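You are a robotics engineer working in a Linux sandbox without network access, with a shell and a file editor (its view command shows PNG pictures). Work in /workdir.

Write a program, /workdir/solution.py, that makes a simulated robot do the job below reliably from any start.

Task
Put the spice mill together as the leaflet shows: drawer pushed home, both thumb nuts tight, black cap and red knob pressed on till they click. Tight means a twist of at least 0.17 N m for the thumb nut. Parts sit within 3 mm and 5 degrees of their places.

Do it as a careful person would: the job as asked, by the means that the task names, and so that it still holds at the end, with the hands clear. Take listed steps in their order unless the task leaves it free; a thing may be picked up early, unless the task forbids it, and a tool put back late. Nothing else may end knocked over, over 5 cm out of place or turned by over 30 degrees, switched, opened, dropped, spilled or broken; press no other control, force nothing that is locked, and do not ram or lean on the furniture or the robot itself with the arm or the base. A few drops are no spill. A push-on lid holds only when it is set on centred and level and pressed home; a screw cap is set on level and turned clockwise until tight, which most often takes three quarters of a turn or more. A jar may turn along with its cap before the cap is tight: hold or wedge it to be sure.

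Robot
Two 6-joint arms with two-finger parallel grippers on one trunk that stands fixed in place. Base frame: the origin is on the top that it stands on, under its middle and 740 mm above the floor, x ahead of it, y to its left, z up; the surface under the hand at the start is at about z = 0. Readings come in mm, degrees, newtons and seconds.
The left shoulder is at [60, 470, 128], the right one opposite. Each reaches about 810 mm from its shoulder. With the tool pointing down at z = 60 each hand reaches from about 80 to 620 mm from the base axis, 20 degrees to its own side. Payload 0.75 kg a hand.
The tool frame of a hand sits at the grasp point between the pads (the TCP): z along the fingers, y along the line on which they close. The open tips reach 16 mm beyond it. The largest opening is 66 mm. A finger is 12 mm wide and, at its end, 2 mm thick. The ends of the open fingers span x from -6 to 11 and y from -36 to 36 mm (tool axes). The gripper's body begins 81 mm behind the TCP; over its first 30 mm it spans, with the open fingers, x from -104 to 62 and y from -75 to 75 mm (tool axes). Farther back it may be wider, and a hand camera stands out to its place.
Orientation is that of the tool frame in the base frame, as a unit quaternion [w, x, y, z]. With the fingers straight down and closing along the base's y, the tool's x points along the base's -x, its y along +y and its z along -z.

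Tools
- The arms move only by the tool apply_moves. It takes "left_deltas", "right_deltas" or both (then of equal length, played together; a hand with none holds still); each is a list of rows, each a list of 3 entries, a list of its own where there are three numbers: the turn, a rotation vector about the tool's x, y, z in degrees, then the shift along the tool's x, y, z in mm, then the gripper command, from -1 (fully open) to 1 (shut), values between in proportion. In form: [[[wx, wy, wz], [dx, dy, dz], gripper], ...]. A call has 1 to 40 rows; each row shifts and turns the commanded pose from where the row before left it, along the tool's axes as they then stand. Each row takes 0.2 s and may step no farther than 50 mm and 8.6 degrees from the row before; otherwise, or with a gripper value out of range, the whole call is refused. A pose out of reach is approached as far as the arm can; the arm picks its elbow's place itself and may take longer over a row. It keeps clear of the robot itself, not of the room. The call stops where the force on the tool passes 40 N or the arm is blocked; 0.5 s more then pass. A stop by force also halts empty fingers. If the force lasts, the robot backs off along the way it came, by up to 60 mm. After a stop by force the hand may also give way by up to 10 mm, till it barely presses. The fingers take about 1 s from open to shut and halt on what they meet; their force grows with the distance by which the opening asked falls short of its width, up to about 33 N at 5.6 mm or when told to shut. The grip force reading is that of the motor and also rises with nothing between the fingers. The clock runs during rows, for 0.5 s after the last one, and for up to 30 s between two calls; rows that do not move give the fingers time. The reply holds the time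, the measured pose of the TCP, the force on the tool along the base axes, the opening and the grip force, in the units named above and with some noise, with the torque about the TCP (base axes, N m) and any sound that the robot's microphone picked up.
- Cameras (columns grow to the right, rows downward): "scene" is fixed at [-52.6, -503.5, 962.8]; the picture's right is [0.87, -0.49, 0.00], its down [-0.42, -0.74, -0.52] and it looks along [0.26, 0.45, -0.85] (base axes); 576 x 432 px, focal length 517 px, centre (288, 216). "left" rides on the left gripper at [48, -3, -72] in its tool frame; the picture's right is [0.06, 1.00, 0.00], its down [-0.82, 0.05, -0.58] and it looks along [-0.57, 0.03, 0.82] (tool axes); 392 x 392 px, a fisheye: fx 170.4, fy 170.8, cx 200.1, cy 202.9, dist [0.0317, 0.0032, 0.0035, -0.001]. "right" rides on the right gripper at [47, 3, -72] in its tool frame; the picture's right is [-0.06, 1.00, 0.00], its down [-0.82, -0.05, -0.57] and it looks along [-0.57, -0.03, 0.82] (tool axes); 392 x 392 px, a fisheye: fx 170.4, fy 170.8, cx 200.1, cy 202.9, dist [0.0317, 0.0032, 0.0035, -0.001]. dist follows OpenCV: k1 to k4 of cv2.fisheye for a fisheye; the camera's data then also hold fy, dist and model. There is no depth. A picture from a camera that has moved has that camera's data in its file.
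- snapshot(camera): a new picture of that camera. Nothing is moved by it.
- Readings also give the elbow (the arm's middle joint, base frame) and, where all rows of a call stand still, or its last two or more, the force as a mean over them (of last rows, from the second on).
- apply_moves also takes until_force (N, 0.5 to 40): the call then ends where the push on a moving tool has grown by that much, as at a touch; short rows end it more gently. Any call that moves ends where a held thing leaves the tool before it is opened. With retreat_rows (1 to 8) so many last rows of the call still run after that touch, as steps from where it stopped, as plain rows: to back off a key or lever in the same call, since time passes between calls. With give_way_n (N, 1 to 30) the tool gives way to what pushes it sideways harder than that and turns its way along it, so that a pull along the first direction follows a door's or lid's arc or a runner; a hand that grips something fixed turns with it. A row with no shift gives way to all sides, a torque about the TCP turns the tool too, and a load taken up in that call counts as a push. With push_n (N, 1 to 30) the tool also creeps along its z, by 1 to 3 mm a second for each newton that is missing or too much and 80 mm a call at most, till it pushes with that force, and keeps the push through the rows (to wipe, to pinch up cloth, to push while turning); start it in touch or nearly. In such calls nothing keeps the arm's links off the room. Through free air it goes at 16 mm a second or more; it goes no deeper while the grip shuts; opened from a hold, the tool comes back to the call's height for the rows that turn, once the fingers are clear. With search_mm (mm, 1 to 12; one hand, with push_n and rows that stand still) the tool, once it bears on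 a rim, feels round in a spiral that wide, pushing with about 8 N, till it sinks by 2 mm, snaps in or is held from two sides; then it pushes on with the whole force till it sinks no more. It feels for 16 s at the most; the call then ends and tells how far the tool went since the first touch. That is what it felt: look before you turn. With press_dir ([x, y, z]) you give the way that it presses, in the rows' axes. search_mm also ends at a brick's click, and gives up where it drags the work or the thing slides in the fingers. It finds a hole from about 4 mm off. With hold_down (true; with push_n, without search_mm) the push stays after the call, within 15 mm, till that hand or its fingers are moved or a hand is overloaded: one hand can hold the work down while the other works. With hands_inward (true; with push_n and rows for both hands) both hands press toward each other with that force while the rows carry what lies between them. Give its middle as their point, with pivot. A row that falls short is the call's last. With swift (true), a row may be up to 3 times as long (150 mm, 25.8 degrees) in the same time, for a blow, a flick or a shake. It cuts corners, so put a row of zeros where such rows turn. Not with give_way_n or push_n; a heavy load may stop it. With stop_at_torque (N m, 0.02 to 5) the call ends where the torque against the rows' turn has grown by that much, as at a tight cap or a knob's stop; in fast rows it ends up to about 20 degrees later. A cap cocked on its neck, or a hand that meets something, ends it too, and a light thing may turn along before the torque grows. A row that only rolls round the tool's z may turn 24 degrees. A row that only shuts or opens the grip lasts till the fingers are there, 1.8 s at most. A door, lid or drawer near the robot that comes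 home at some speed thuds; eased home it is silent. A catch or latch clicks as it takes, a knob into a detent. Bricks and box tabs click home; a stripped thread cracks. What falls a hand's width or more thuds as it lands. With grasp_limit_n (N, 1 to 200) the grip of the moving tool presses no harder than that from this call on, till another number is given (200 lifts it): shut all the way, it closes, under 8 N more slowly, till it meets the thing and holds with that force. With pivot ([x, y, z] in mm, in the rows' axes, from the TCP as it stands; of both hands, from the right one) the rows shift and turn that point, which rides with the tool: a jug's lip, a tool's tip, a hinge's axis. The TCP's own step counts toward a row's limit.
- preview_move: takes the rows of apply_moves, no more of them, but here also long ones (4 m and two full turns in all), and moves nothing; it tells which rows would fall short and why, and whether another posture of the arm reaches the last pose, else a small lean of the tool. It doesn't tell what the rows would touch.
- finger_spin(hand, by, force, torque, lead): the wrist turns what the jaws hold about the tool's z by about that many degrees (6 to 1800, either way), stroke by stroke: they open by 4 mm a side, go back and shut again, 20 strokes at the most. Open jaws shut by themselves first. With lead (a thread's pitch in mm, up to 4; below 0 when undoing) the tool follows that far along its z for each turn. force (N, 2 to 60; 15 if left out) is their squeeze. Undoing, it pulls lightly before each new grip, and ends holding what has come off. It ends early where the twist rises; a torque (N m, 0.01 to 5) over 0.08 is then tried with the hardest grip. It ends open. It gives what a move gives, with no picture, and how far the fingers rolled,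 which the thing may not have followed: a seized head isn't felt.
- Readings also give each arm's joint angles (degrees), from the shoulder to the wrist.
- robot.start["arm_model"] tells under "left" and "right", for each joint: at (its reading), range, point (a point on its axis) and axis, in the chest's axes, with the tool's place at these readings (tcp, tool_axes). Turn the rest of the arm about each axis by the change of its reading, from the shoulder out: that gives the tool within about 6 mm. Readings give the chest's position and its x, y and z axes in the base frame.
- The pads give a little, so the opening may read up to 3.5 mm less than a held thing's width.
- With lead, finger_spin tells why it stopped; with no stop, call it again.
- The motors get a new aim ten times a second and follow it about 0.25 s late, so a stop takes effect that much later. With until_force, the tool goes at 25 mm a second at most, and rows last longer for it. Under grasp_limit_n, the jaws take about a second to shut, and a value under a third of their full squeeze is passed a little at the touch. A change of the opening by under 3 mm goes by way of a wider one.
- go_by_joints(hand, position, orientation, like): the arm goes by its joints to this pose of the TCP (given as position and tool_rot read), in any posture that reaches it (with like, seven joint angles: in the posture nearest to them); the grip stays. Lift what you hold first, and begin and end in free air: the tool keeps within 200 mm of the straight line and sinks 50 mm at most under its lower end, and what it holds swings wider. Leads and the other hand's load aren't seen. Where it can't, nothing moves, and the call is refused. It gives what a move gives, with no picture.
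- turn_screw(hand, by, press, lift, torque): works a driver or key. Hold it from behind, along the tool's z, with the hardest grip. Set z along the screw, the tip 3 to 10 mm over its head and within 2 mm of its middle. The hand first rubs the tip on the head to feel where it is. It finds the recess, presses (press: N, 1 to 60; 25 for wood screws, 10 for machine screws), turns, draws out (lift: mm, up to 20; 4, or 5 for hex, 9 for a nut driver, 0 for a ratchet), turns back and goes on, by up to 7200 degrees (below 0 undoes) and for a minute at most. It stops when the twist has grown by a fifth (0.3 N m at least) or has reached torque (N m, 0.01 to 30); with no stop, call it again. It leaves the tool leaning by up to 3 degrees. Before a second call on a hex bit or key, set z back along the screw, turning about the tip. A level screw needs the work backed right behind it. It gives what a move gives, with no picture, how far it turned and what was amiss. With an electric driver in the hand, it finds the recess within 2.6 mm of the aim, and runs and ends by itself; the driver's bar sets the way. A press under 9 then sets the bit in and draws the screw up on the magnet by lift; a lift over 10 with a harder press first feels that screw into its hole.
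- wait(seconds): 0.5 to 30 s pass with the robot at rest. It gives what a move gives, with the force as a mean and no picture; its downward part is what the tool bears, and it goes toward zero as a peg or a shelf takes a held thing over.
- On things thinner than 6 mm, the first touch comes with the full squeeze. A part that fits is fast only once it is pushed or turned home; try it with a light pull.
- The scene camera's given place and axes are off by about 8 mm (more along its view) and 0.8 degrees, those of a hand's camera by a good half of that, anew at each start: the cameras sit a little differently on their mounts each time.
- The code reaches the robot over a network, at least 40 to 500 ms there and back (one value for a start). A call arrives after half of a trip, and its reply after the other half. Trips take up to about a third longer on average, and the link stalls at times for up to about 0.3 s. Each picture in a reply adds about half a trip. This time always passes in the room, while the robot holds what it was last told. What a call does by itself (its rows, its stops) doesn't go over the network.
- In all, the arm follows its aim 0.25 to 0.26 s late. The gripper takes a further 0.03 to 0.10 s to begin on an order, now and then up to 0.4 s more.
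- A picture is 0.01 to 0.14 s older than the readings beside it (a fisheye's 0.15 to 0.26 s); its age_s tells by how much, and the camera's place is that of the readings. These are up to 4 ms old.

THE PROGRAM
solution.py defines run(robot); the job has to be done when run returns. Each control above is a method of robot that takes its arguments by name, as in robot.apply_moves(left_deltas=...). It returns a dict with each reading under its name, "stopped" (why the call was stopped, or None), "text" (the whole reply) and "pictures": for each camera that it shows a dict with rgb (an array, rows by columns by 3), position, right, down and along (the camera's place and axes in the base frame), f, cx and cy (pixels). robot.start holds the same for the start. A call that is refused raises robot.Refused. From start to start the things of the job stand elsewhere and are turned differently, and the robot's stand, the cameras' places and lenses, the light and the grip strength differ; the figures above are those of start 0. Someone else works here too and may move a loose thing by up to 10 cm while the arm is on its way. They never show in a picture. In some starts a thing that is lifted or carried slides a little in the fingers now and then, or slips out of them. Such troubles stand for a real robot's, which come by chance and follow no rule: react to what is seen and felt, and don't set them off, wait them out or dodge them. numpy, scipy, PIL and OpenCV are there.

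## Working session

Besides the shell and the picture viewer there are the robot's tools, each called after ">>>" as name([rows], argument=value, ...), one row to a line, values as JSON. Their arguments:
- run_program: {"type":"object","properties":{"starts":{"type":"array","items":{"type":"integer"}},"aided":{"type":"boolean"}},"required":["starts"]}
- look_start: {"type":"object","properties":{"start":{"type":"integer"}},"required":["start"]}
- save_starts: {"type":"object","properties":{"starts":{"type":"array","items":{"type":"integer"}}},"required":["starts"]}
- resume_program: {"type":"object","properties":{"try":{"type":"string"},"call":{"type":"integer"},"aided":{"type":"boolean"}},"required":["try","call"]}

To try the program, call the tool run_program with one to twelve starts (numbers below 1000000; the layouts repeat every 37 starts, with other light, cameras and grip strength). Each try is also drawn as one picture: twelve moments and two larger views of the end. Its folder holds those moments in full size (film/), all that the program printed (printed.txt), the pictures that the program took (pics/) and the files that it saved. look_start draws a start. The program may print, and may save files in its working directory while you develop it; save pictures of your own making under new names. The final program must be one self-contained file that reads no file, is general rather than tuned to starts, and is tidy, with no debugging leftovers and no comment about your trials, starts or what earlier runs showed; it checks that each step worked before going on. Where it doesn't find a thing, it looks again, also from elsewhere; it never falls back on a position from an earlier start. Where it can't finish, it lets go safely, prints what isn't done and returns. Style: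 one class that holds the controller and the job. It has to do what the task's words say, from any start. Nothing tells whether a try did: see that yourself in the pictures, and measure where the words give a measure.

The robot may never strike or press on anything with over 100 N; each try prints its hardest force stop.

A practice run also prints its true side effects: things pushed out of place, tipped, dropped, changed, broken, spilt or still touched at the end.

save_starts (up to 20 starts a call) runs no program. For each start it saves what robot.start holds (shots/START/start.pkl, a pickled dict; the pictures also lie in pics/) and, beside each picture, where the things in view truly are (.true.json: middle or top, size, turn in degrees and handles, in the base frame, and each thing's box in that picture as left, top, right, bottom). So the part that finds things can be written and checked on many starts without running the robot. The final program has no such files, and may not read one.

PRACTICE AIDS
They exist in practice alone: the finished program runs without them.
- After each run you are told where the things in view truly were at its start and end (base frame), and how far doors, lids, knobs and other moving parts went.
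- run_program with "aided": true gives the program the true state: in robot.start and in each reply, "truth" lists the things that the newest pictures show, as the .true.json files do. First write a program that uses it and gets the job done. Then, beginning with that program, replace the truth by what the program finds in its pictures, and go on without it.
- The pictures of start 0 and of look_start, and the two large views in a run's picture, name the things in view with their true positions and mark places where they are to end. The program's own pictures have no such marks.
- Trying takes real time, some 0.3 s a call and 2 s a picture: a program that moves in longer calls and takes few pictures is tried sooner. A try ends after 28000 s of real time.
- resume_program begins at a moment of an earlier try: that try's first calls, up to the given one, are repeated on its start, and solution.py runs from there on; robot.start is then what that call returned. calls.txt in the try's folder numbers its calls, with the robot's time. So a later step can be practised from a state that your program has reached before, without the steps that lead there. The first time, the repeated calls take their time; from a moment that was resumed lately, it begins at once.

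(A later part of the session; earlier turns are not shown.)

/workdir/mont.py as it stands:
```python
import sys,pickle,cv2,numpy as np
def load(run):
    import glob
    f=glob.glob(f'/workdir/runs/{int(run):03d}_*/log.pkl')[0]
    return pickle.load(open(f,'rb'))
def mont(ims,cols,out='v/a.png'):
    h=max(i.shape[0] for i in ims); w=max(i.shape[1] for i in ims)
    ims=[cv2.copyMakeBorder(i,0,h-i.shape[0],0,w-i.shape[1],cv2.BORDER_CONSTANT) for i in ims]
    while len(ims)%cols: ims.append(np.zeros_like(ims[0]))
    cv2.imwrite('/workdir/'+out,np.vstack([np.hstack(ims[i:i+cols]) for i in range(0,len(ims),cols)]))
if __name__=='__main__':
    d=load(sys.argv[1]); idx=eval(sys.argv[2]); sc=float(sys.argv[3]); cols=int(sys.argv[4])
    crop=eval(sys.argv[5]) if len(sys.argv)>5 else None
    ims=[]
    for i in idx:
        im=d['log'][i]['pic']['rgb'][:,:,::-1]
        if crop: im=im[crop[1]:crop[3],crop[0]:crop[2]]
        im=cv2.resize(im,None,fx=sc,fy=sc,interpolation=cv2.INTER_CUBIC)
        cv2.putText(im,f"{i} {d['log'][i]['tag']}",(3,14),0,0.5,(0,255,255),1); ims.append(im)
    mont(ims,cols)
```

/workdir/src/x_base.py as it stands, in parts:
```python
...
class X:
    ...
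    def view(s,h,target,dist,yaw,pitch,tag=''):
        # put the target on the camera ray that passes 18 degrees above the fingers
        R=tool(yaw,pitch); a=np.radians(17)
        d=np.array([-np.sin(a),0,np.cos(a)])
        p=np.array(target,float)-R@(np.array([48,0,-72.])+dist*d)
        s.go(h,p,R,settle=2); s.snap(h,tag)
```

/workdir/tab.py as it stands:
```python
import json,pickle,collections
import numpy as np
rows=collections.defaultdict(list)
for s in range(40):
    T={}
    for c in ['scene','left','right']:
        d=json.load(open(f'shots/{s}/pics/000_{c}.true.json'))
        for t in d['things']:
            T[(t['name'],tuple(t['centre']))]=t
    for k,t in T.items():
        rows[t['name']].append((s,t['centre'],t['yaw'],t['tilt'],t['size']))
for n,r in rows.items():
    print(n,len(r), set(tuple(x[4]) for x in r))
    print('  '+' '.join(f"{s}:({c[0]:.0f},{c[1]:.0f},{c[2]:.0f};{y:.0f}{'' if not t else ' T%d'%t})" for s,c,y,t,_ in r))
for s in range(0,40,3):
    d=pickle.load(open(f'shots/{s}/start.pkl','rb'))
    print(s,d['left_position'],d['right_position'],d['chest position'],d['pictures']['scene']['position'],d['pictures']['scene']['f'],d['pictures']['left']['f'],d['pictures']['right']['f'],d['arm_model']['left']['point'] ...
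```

View /workdir/v/a.png

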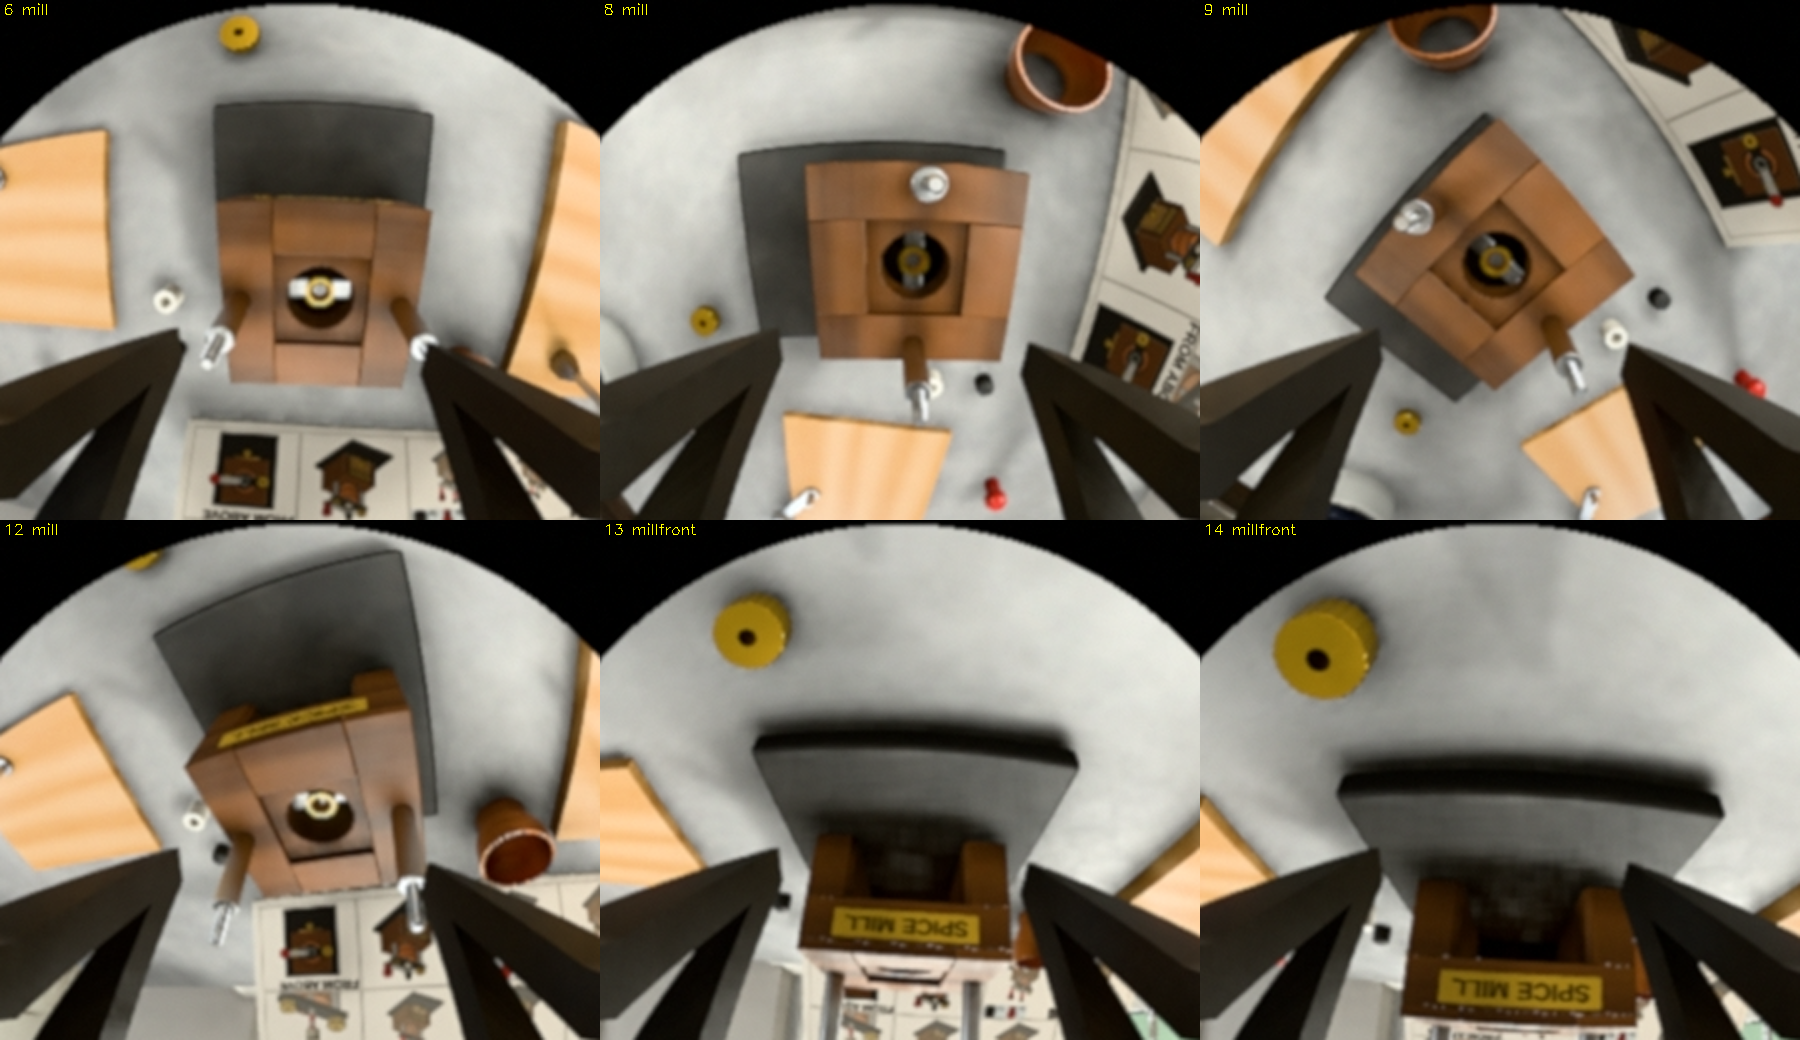

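```bash
cd /workdir; python3 mont.py 5 "range(15,29)" 2.2 5 "(120,50,280,220)"; cp v/a.png v/b.png;  python3 mont.py 5 "range(29,40)" 3 5 "(140,90,260,210)"; cp v/a.png v/c.png; python3 mont.py 5 "[6,8,9,12,13,14]" 2 3 "(50,0,350,260)"
```

```text
(no output)
```

View /workdir/v/b.png

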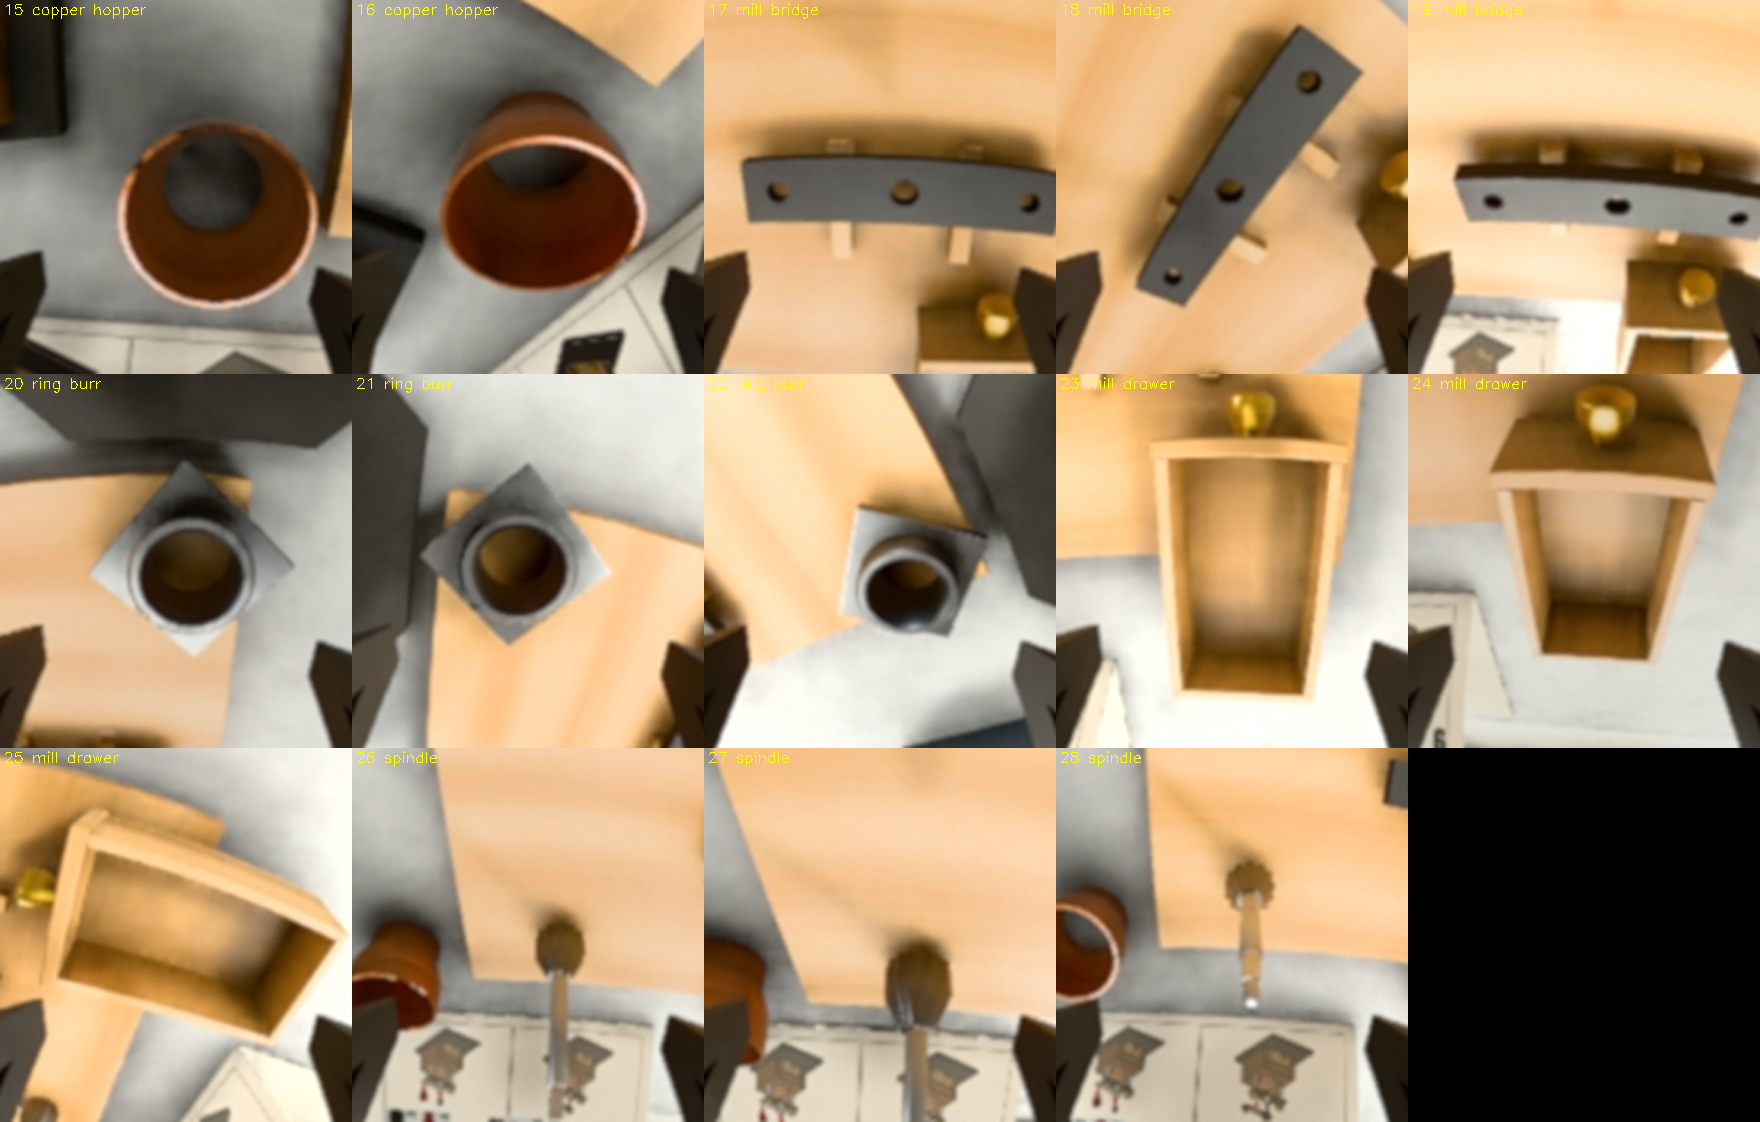

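View /workdir/v/c.png

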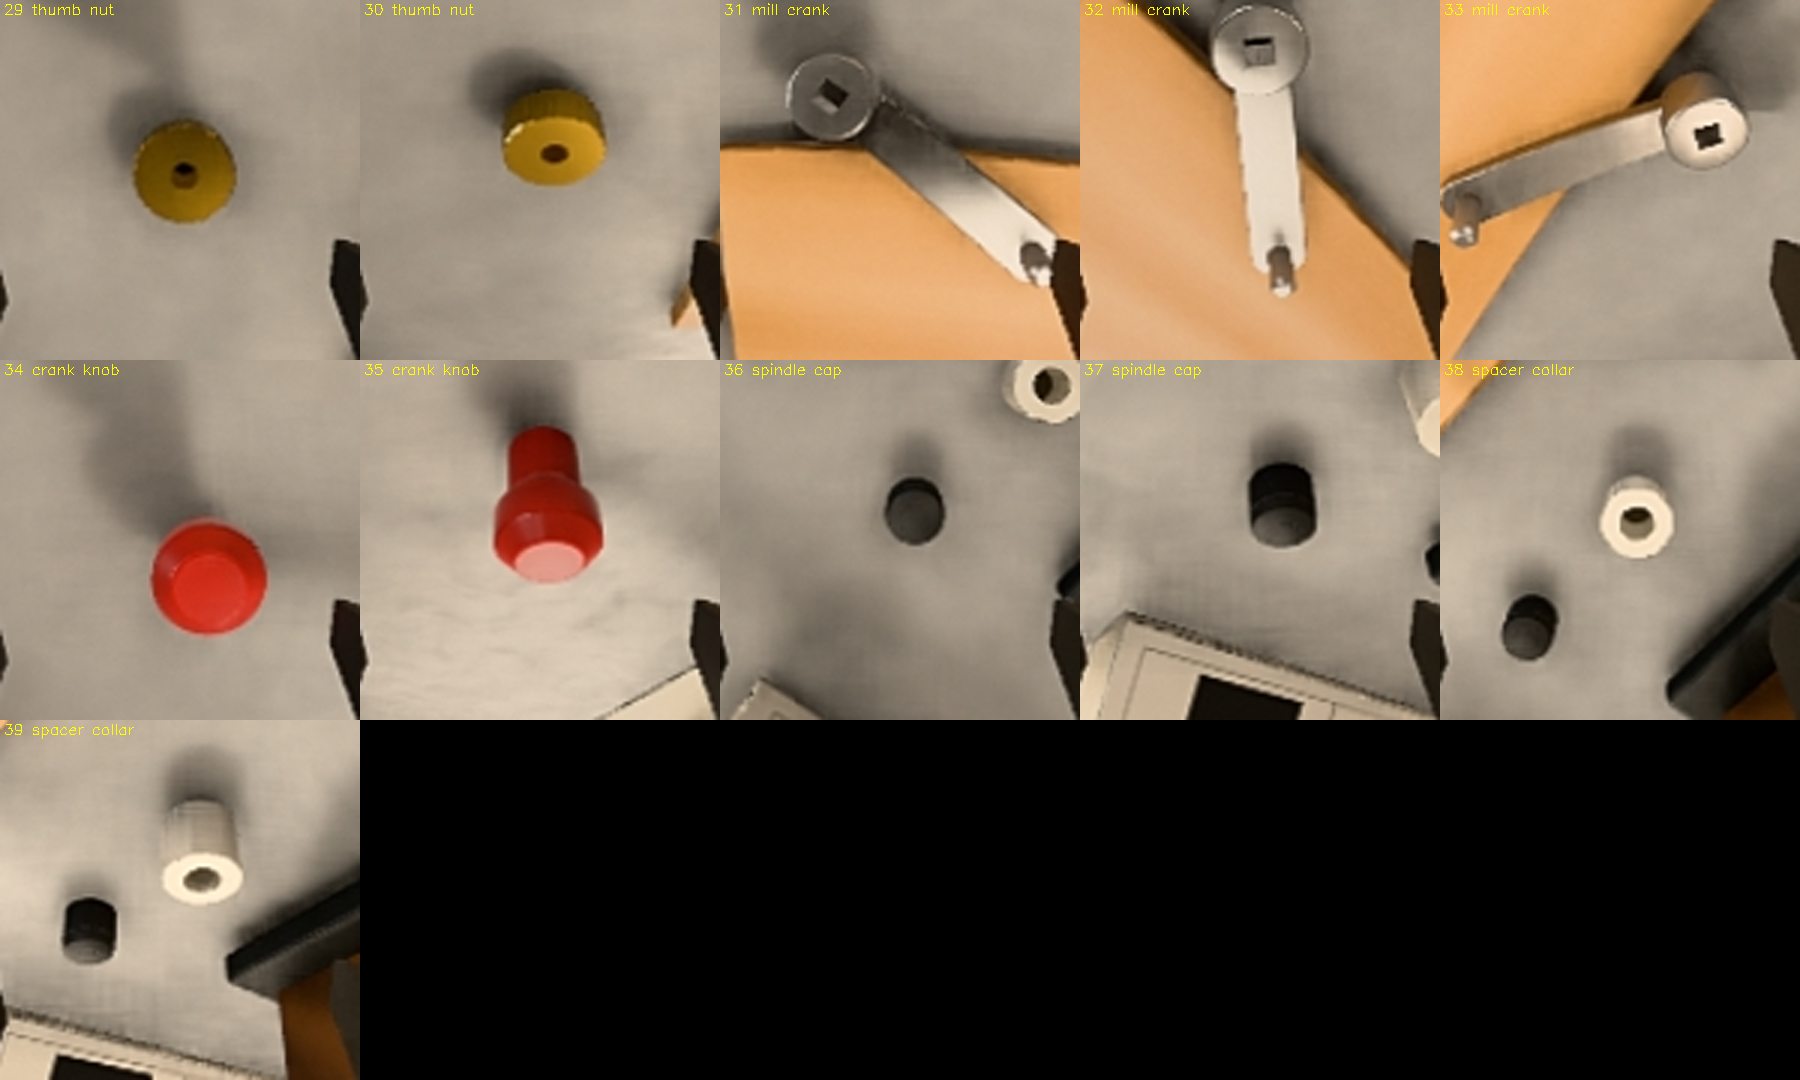

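```bash
cd /workdir
python3 - <<'E'
import json,numpy as np,pickle
from scipy.spatial.transform import Rotation as Rot
for s in range(37):
    T={}
    for c in ['scene','left','right']:
        for t in json.load(open(f'shots/{s}/pics/000_{c}.true.json'))['things']: T[t['name']]=t
    m=T['spice mill body']; a=np.radians(m['yaw']); X=np.array([np.cos(a),np.sin(a)]);Y=np.array([-X[1],X[0]])
    ax=np.array(m['centre'][:2])+25*Y
    L=np.array([60,470]);R=np.array([60,-470]);n=np.linalg.norm
    print(s,m['yaw'],ax.round(),'axis L%.0f R%.0f'%(n(ax-L),n(ax-R)),'studs',[(int(n(ax+k*43*X-L)),int(n(ax+k*43*X-R))) for k in(-1,1)],'crankpin',int(n(ax+72*X-L)),int(n(ax+72*X-R)),'drawer',int(n(ax-130*Y-L)),(ax-130*Y).round(), T.get('spice mill leaflet',{}).get('centre'))
for s in range(6):
    d=pickle.load(open(f'shots/{s}/start.pkl','rb'))
    for h in('left','right'):
        p=d['pictures'][h];q=d[h+'_tool_rot'];R=Rot.from_quat([*q[1:],q[0]]).as_matrix()
        print(s,h,(R.T@(p['position']-d[h+'_position'])).round(1),(R.T@p['right']).round(3),(R.T@p['along']).round(3),p['f'],p['fy'],p['cx'],p['cy'],p['dist'])
import cv2
ims=[cv2.imread(f'shots/{s}/pics/000_{h}.png') for h in('left','right') for s in range(1,5)]
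from mont import mont
mont(ims,4)
E
```

```text
0 -90.0 [310.  80.] axis L463 R604 studs [(427, 643), (499, 565)] crankpin 525 539 drawer 408 [180.  80.] [557.0, 169.0, 133.0]
1 94.0 [261.  78.] axis L440 R584 studs [(480, 545), (401, 623)] crankpin 375 650 drawer 505 [391.  87.] [541.0, 92.0, 133.0]
2 43.0 [342.  38.] axis L516 R581 studs [(524, 540), (510, 622)] crankpin 508 650 drawer 644 [431. -57.] [609.0, 7.0, 133.0]
3 151.0 [323.  13.] axis L527 R550 studs [(564, 551), (490, 552)] crankpin 466 555 drawer 473 [386. 127.] [595.0, 123.0, 133.0]
4 -166.0 [366. -68.] axis L619 R505 studs [(632, 539), (609, 472)] crankpin 603 451 drawer 495 [335.  58.] [616.0, -22.0, 133.0]
5 81.0 [175. 106.] axis L382 R587 studs [(420, 544), (343, 630)] crankpin 319 659 drawer 455 [304.  86.] [548.0, 88.0, 133.0]
6 -10.0 [272.  35.] axis L484 R547 studs [(460, 539), (510, 558)] crankpin 529 567 drawer 594 [250. -93.] [617.0, 144.0, 133.0]
7 49.0 [244. -27.] axis L530 R480 studs [(551, 439), (510, 521)] crankpin 499 548 drawer 646 [ 342. -112.] [581.0, 3.0, 133.0]
8 -100.0 [349.  10.] axis L543 R560 studs [(512, 600), (575, 519)] crankpin 598 493 drawer 466 [221.  32.] [612.0, -3.0, 133.0]
9 -87.0 [422.  43.] axis L560 R628 studs [(525, 662), (594, 594)] crankpin 618 573 drawer 491 [292.  37.] [618.0, 117.0, 133.0]
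10 179.0 [331.  -7.] axis L548 R536 studs [(571, 558), (527, 516)] crankpin 515 504 drawer 441 [333. 123.] [606.0, 37.0, 133.0]
11 -65.0 [373.  18.] axis L550 R579 studs [(507, 603), (592, 557)] crankpin 621 544 drawer 543 [255. -37.] [592.0, -46.0, 133.0]
12 87.0 [285. 119.] axis L417 R631 studs [(452, 590), (382, 671)] crankpin 360 699 drawer 503 [415. 113.] [537.0, 131.0, 133.0]
13 144.0 [273. -34.] axis L547 R485 studs [(584, 479), (511, 494)] crankpin 487 502 drawer 493 [350.  71.] [610.0, 17.0, 133.0]
14 -106.0 [352. -45.] axis L592 R516 studs [(562, 556), (622, 475)] crankpin 644 448 drawer 507 [227.  -9.] [556.0, 34.0, 133.0]
15 -12.0 [311.  14.] axis L520 R546 studs [(493, 535), (549, 558)] crankpin 569 569 drawer 624 [ 284. -113.] None
16 -96.0 [257.  79.] axis L437 R584 studs [(401, 625), (474, 541)] crankpin 499 513 drawer 383 [128.  93.] [514.0, 59.0, 133.0]
17 -14.0 [233.  36.] axis L467 R535 studs [(443, 533), (493, 540)] crankpin 512 545 drawer 577 [202. -90.] [513.0, 99.0, 133.0]
18 -94.0 [373. 143.] axis L452 R688 studs [(424, 728), (482, 649)] crankpin 503 622 drawer 366 [243. 152.] [609.0, 123.0, 133.0]
19 -91.0 [320.  62.] axis L484 R592 studs [(448, 630), (520, 553)] crankpin 545 527 drawer 426 [190.  64.] [565.0, 77.0, 133.0]
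20 -101.0 [417. 135.] axis L489 R702 studs [(467, 743), (513, 662)] crankpin 530 635 drawer 385 [289. 160.] [619.0, 122.0, 133.0]
21 -101.0 [289. -81.] axis L596 R451 studs [(560, 492), (632, 411)] crankpin 657 384 drawer 535 [161. -56.] [615.0, -18.0, 133.0]
22 -73.0 [318.  58.] axis L486 R588 studs [(444, 620), (527, 557)] crankpin 555 537 drawer 469 [194.  20.] [611.0, 6.0, 133.0]
23 -108.0 [388.  14.] axis L561 R585 studs [(537, 626), (587, 543)] crankpin 606 515 drawer 462 [264.  54.] [591.0, -4.0, 133.0]
24 156.0 [346.  23.] axis L530 R570 studs [(566, 576), (495, 567)] crankpin 471 566 drawer 471 [399. 142.] [607.0, -80.0, 133.0]
25 -102.0 [231. -19.] axis L518 R482 studs [(482, 524), (555, 439)] crankpin 581 411 drawer 464 [104.   8.] [602.0, -17.0, 133.0]
26 95.0 [361.  87.] axis L487 R633 studs [(523, 597), (451, 669)] crankpin 428 694 drawer 568 [491.  98.] [605.0, 17.0, 133.0]
27 -55.0 [250.  71.] axis L442 R574 studs [(399, 599), (484, 549)] crankpin 512 535 drawer 480 [144.  -3.] [488.0, 130.0, 133.0]
28 -90.0 [253.  44.] axis L468 R549 studs [(428, 589), (507, 509)] crankpin 534 482 drawer 430 [123.  44.] [602.0, 35.0, 133.0]
29 -11.0 [282.  58.] axis L468 R572 studs [(442, 565), (496, 582)] crankpin 516 591 drawer 574 [257. -70.] [540.0, 49.0, 133.0]
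30 -58.0 [350.  70.] axis L494 R613 studs [(451, 635), (536, 593)] crankpin 565 580 drawer 502 [240.   1.] [605.0, 30.0, 133.0]
31 162.0 [307.  34.] axis L501 R562 studs [(533, 569), (470, 557)] crankpin 450 556 drawer 424 [347. 158.] [590.0, 67.0, 133.0]
32 177.0 [359. -16.] axis L570 R543 studs [(595, 566), (547, 523)] crankpin 532 510 drawer 469 [365. 114.] None
33 144.0 [328.  45.] axis L503 R581 studs [(542, 575), (463, 588)] crankpin 436 595 drawer 470 [405. 150.] [573.0, 151.0, 133.0]
34 -105.0 [345.  48.] axis L510 R591 studs [(482, 632), (538, 549)] crankpin 559 521 drawer 420 [220.  81.] [608.0, 99.0, 133.0]
35 -160.0 [286.  34.] axis L491 R552 studs [(498, 582), (487, 522)] crankpin 487 504 drawer 362 [241. 156.] [606.0, 79.0, 133.0]
36 150.0 [248.  10.] axis L497 R516 studs [(531, 511), (463, 524)] crankpin 442 531 drawer 429 [314. 123.] [606.0, -8.0, 133.0]
0 left [ 47.8  -1.8 -72.3] [ 0.06   0.998 -0.003] [-0.573  0.036  0.819] 170.4 170.8 200.1 202.9 [ 0.0317  0.0032  0.0035 -0.001 ]
0 right [ 48.5   3.2 -72.2] [-0.06   0.998 -0.002] [-0.573 -0.033  0.819] 170.4 170.8 200.1 202.9 [ 0.0317  0.0032  0.0035 -0.001 ]
1 left [ 48.8  -2.9 -72.4] [0.061 0.998 0.   ] [-0.574  0.035  0.818] 170.4 170.8 200.1 202.9 [ 0.0317  0.0032  0.0035 -0.001 ]
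1 right [ 47.7   1.8 -72.1] [-0.06   0.998  0.   ] [-0.574 -0.035  0.818] 170.4 170.8 200.1 202.9 [ 0.0317  0.0032  0.0035 -0.001 ]
2 left [ 47.4  -1.3 -72.3] [ 0.059  0.998 -0.002] [-0.573  0.036  0.819] 170.4 170.8 200.1 202.9 [ 0.0317  0.0032  0.0035 -0.001 ]
2 right [ 48.2   3.5 -72.3] [-0.061  0.998 -0.001] [-0.573 -0.034  0.819] 170.4 170.8 200.1 202.9 [ 0.0317  0.0032  0.0035 -0.001 ]
3 left [ 46.4  -3.  -72.2] [ 0.061  0.998 -0.   ] [-0.574  0.035  0.818] 170.4 170.8 200.1 202.9 [ 0.0317  0.0032  0.0035 -0.001 ]
3 right [ 46.8   3.4 -72.1] [-0.06   0.998  0.   ] [-0.573 -0.035  0.819] 170.4 170.8 200.1 202.9 [ 0.0317  0.0032  0.0035 -0.001 ]
4 left [ 46.9  -1.9 -72.5] [0.06  0.998 0.001] [-0.575  0.034  0.818] 170.4 170.8 200.1 202.9 [ 0.0317  0.0032  0.0035 -0.001 ]
4 right [ 48.4   4.  -71.5] [-0.06   0.998  0.002] [-0.574 -0.036  0.818] 170.4 170.8 200.1 202.9 [ 0.0317  0.0032  0.0035 -0.001 ]
5 left [ 46.9  -4.1 -72.5] [ 0.059  0.998 -0.001] [-0.572  0.035  0.819] 170.4 170.8 200.1 202.9 [ 0.0317  0.0032  0.0035 -0.001 ]
5 right [ 46.6   2.9 -72.5] [-0.06   0.998  0.002] [-0.573 -0.036  0.819] 170.4 170.8 200.1 202.9 [ 0.0317  0.0032  0.0035 -0.001 ]
```

View /workdir/v/a.png

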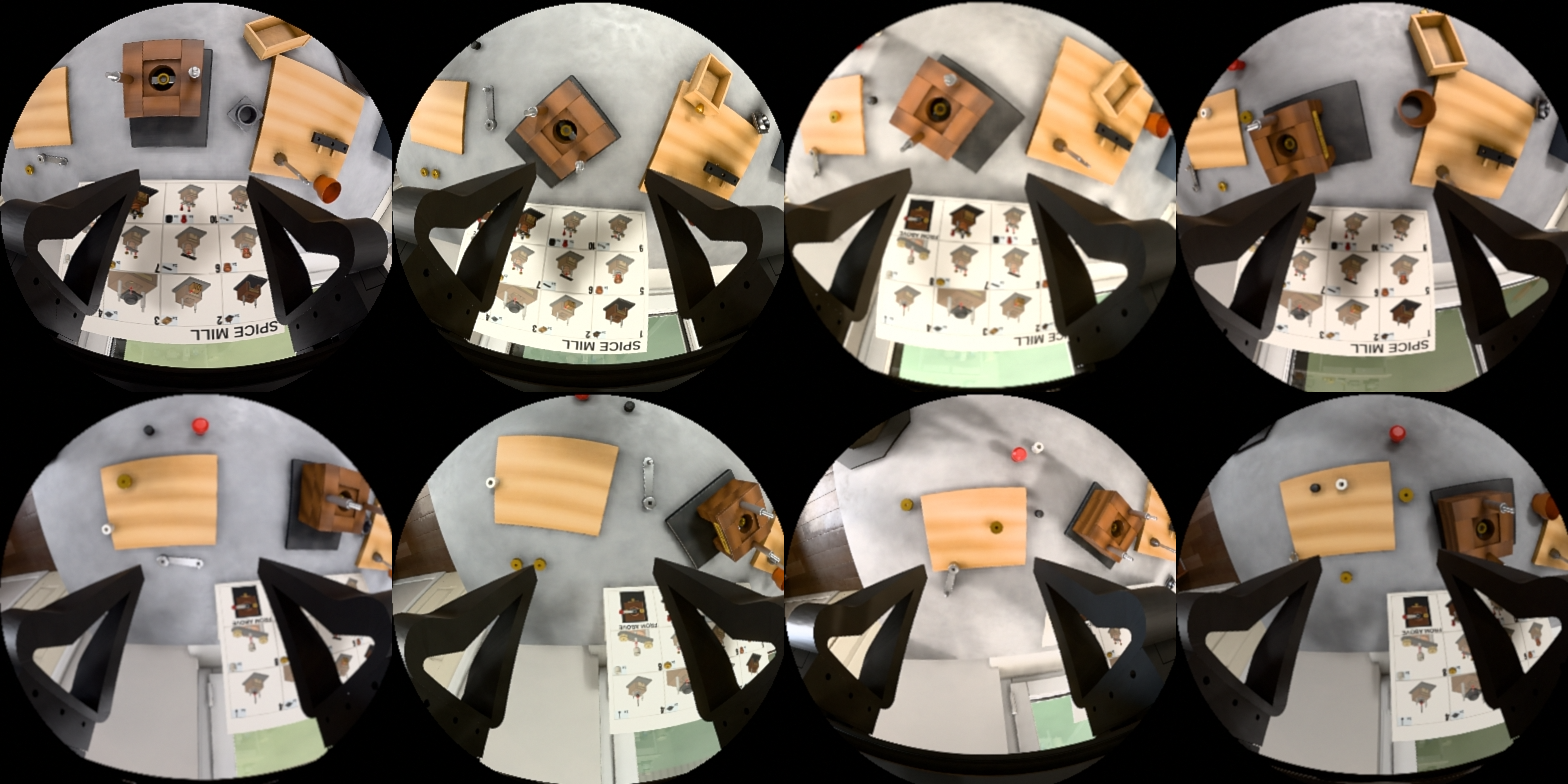

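```bash
cd /workdir; cat > src/a_geom.py <<'E'
"""Puts the spice mill together in the order of its leaflet.

Lengths are in mm and angles in degrees; a pose is a 4 x 4 matrix. The parts are
found by fitting the edges of their models to the hand cameras' pictures.
"""
from types import SimpleNamespace as Record

import cv2
import numpy as np
from scipy.spatial.transform import Rotation

X, Y, Z = np.eye(3)
norm = np.linalg.norm


# ---------------------------------------------------------------- geometry

def unit(v):
    return v / np.maximum(norm(v, axis=-1, keepdims=True), 1e-9)


def rot(vector):
    return cv2.Rodrigues(np.radians(np.asarray(vector, float)))[0]


def rotvec(matrix):
    return np.degrees(Rotation.from_matrix(matrix[:3, :3]).as_rotvec())


def pose(position=(0, 0, 0), rotation=None):
    out = np.eye(4)
    out[:3, 3] = position
    if rotation is not None:
        out[:3, :3] = rotation
    return out


def shift(x=0.0, y=0.0, z=0.0):
    return pose((x, y, z))


def turn(vector, about=(0, 0, 0)):
    rotation = rot(vector)
    return pose(about - rotation @ about, rotation)


def inv(frame):
    return pose(-frame[:3, :3].T @ frame[:3, 3], frame[:3, :3].T)


def apply(frame, points):
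    return np.asarray(points, float) @ frame[:3, :3].T + frame[:3, 3]


def nudge(frame, step, about=(0, 0, 0)):
    """Shifts by step[:3] and turns by step[3:] round a point of the frame, in outer axes."""
    return shift(*step[:3]) @ turn(step[3:], apply(frame, about)) @ frame


def angle(a, b):
    return float(np.degrees(np.arccos(np.clip(unit(a) @ unit(b), -1, 1))))


def swing(a, b):
    """The shortest rotation vector that takes direction a to direction b."""
    return unit(np.cross(a, b)) * angle(a, b)


def heading(v):
    return float(np.degrees(np.arctan2(v[1], v[0])))


def wrap(degrees, period=360.0):
    return (degrees + period / 2) % period - period / 2


def hand_rotation(yaw, lean=0.0):
    """Fingers down; the hand camera looks toward yaw, and the fingers lean that way."""
    return rot(Z * yaw) @ rot(-Y * lean) @ np.diag([-1.0, 1.0, -1.0])
E
cat > src/b_shape.py <<'E'


# ---------------------------------------------------------------- shapes

def box(x, y, z, cut=False, edges=True):
    low, high = np.array([x, y, z], float).T
    return Record(kind='box', low=low, high=high, cut=cut, edges=edges)


def lathe(profile, at=(0, 0), cut=False, edges=True, axis=2):
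    """A solid of revolution from (height, radius) pairs; it runs along z, or along y."""
    frame = shift(at[0], at[1]) if axis == 2 else shift(at[0], 0, at[1]) @ turn(-90 * X)
    return Record(kind='lathe', profile=np.array(profile, float), frame=frame, cut=cut,
                  edges=edges)


def rod(radius, low, high, **more):
    return lathe([(low, radius), (high, radius)], **more)


def depth_in(solid, points):
    """About how far the points lie inside a solid; below zero outside."""
    if solid.kind == 'box':
        d = np.minimum(points - solid.low, solid.high - points)
        return np.minimum(np.minimum(d[..., 0], d[..., 1]), d[..., 2])
    local = apply(inv(solid.frame), points)
    heights, radii = solid.profile.T
    z = local[..., 2]
    across = np.interp(z, heights, radii) - np.hypot(local[..., 0], local[..., 1])
    return np.minimum(across, np.minimum(z - heights[0], heights[-1] - z))


def depth_in_shape(form, points):
    depth = np.full(points.shape[:-1], -1e3)
    for solid in form.solids:
        inside = depth_in(solid, points)
        if solid.cut:
            depth = np.minimum(depth, -inside - 0.01)
        else:
            depth = np.maximum(depth, inside)
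    return depth


def shape(solids, spacing):
    """Samples the creases of the solids, and notes the cones whose outline depends on the view."""
    points, tangents, cones, corners = [], [], [], []
    for solid in solids:
        if solid.kind == 'box':
            ends = (solid.low, solid.high)
            corners += ends
            for a in range(3 * solid.edges):
                b, c = (a + 1) % 3, (a + 2) % 3
                count = int(round((solid.high[a] - solid.low[a]) / spacing))
                for i, j in ((0, 0), (0, 1), (1, 0), (1, 1)):
                    line = np.zeros((count, 3))
                    line[:, a] = np.interp(np.arange(count) + 0.5, (0, count),
                                           (solid.low[a], solid.high[a]))
                    line[:, b], line[:, c] = ends[i][b], ends[j][c]
                    points.append(line)
                    tangents.append(np.tile(np.eye(3)[a], (count, 1)))
            continue
        profile, widest = solid.profile, solid.profile[:, 1].max()
        corners += list(apply(solid.frame, [(-widest, -widest, profile[0, 0]),
                                            (widest, widest, profile[-1, 0])]))
        if not solid.edges:
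            continue
        slopes = np.arctan2(*np.diff(profile, axis=0).T[::-1])
        bends = np.abs(np.diff(np.r_[np.pi / 2, slopes, -np.pi / 2]))
        for (z, r), bend in zip(profile, bends):
            if bend > np.radians(32) and r > 1:
                a = np.linspace(0, 2 * np.pi, max(10, int(2 * np.pi * r / spacing)), False)
                ring = np.c_[r * np.cos(a), r * np.sin(a), np.full(len(a), z)]
                points.append(apply(solid.frame, ring))
                tangents.append(np.c_[-np.sin(a), np.cos(a), 0 * a] @ solid.frame[:3, :3].T)
        for (z0, r0), (z1, r1) in zip(profile, profile[1:]):
            if not solid.cut and z1 - z0 > 0.5:
                count = max(1, int(round(np.hypot(z1 - z0, r1 - r0) / spacing * 1.5)))
                along = (np.arange(count) + 0.5) / count
                cones.append((solid.frame, z0 + along * (z1 - z0), r0 + along * (r1 - r0),
                              (r1 - r0) / (z1 - z0)))
    low, high = np.min(corners, axis=0), np.max(corners, axis=0)
    form = Record(solids=solids, cones=cones, low=low, high=high, middle=(low + high) / 2,
                  reach=norm(high - low) / 2)
    points = np.vstack(points or [np.zeros((0, 3))])
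    tangents = np.vstack(tangents or [np.zeros((0, 3))])
    keep = np.abs(depth_in_shape(form, points)) < 0.1
    form.points, form.tangents = points[keep], tangents[keep]
    return form


def edges_seen_from(form, eye):
    """Crease and outline points with their tangents; the eye is given in the shape's frame."""
    points, tangents = [form.points], [form.tangents]
    for frame, z, r, slope in form.cones:
        e = apply(inv(frame), eye)
        cosine = (r[0] + slope * (e[2] - z[0])) / max(np.hypot(e[0], e[1]), 1e-6)
        if abs(cosine) < 1:
            for side in (-1, 1):
                a = np.arctan2(e[1], e[0]) + side * np.arccos(cosine)
                out = np.array([np.cos(a), np.sin(a), 0.0])
                points.append(apply(frame, r[:, None] * out + z[:, None] * Z))
                tangents.append(np.tile(frame[:3, :3] @ unit(slope * out + Z), (len(z), 1)))
    return np.vstack(points), np.vstack(tangents)


def hidden_by(form, points, eye):
    """Which points the shape hides from the eye; all in the shape's frame."""
    way = eye - points
    length = norm(way, axis=1)
    way = way / length[:, None]
    safe = np.where(np.abs(way) < 1e-9, 1e-9, way)
    a, b = (form.low - points) / safe, (form.high - points) / safe
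    first = np.maximum(np.minimum(a, b).max(1), 0.4)
    last = np.minimum(np.maximum(a, b).min(1), length)
    hidden = np.zeros(len(points), bool)
    through = np.flatnonzero(last > first)
    if len(through):
        steps = np.linspace(0, 1, 36) ** 1.7
        t = first[through, None] + (last - first)[through, None] * steps
        samples = points[through, None] + t[..., None] * way[through, None]
        hidden[through] = (depth_in_shape(form, samples) > 0.15).any(1)
    return hidden
E
cat > dev.py <<'E'
import pickle,glob,cv2,numpy as np,sys,json
from mont import mont,load
def lib(*names):
    g={}
    for n in names: exec(compile(open(f'/workdir/src/{n}.py').read(),f'/workdir/src/{n}.py','exec'),g)
    return g
E
python3 - <<'E'
import sys; sys.path.insert(0,'/workdir')
from dev import *
d=load(5)
ims=[]
for i in (6,12):
    im=d['log'][i]['pic']['rgb'][0:220,110:290,::-1]; im=cv2.resize(im,None,fx=5,fy=5,interpolation=cv2.INTER_CUBIC)
    for x in range(120,290,20): cv2.line(im,((x-110)*5+2,0),((x-110)*5+2,8),(0,255,0)); cv2.putText(im,str(x),((x-110)*5-10,22),0,.45,(0,200,0))
    for y in range(20,220,20): cv2.line(im,(0,y*5+2),(8,y*5+2),(0,255,0)); cv2.putText(im,str(y),(10,y*5+6),0,.45,(0,200,0))
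    ims.append(im)
mont(ims,2)
E
```

```text
(no output)
```

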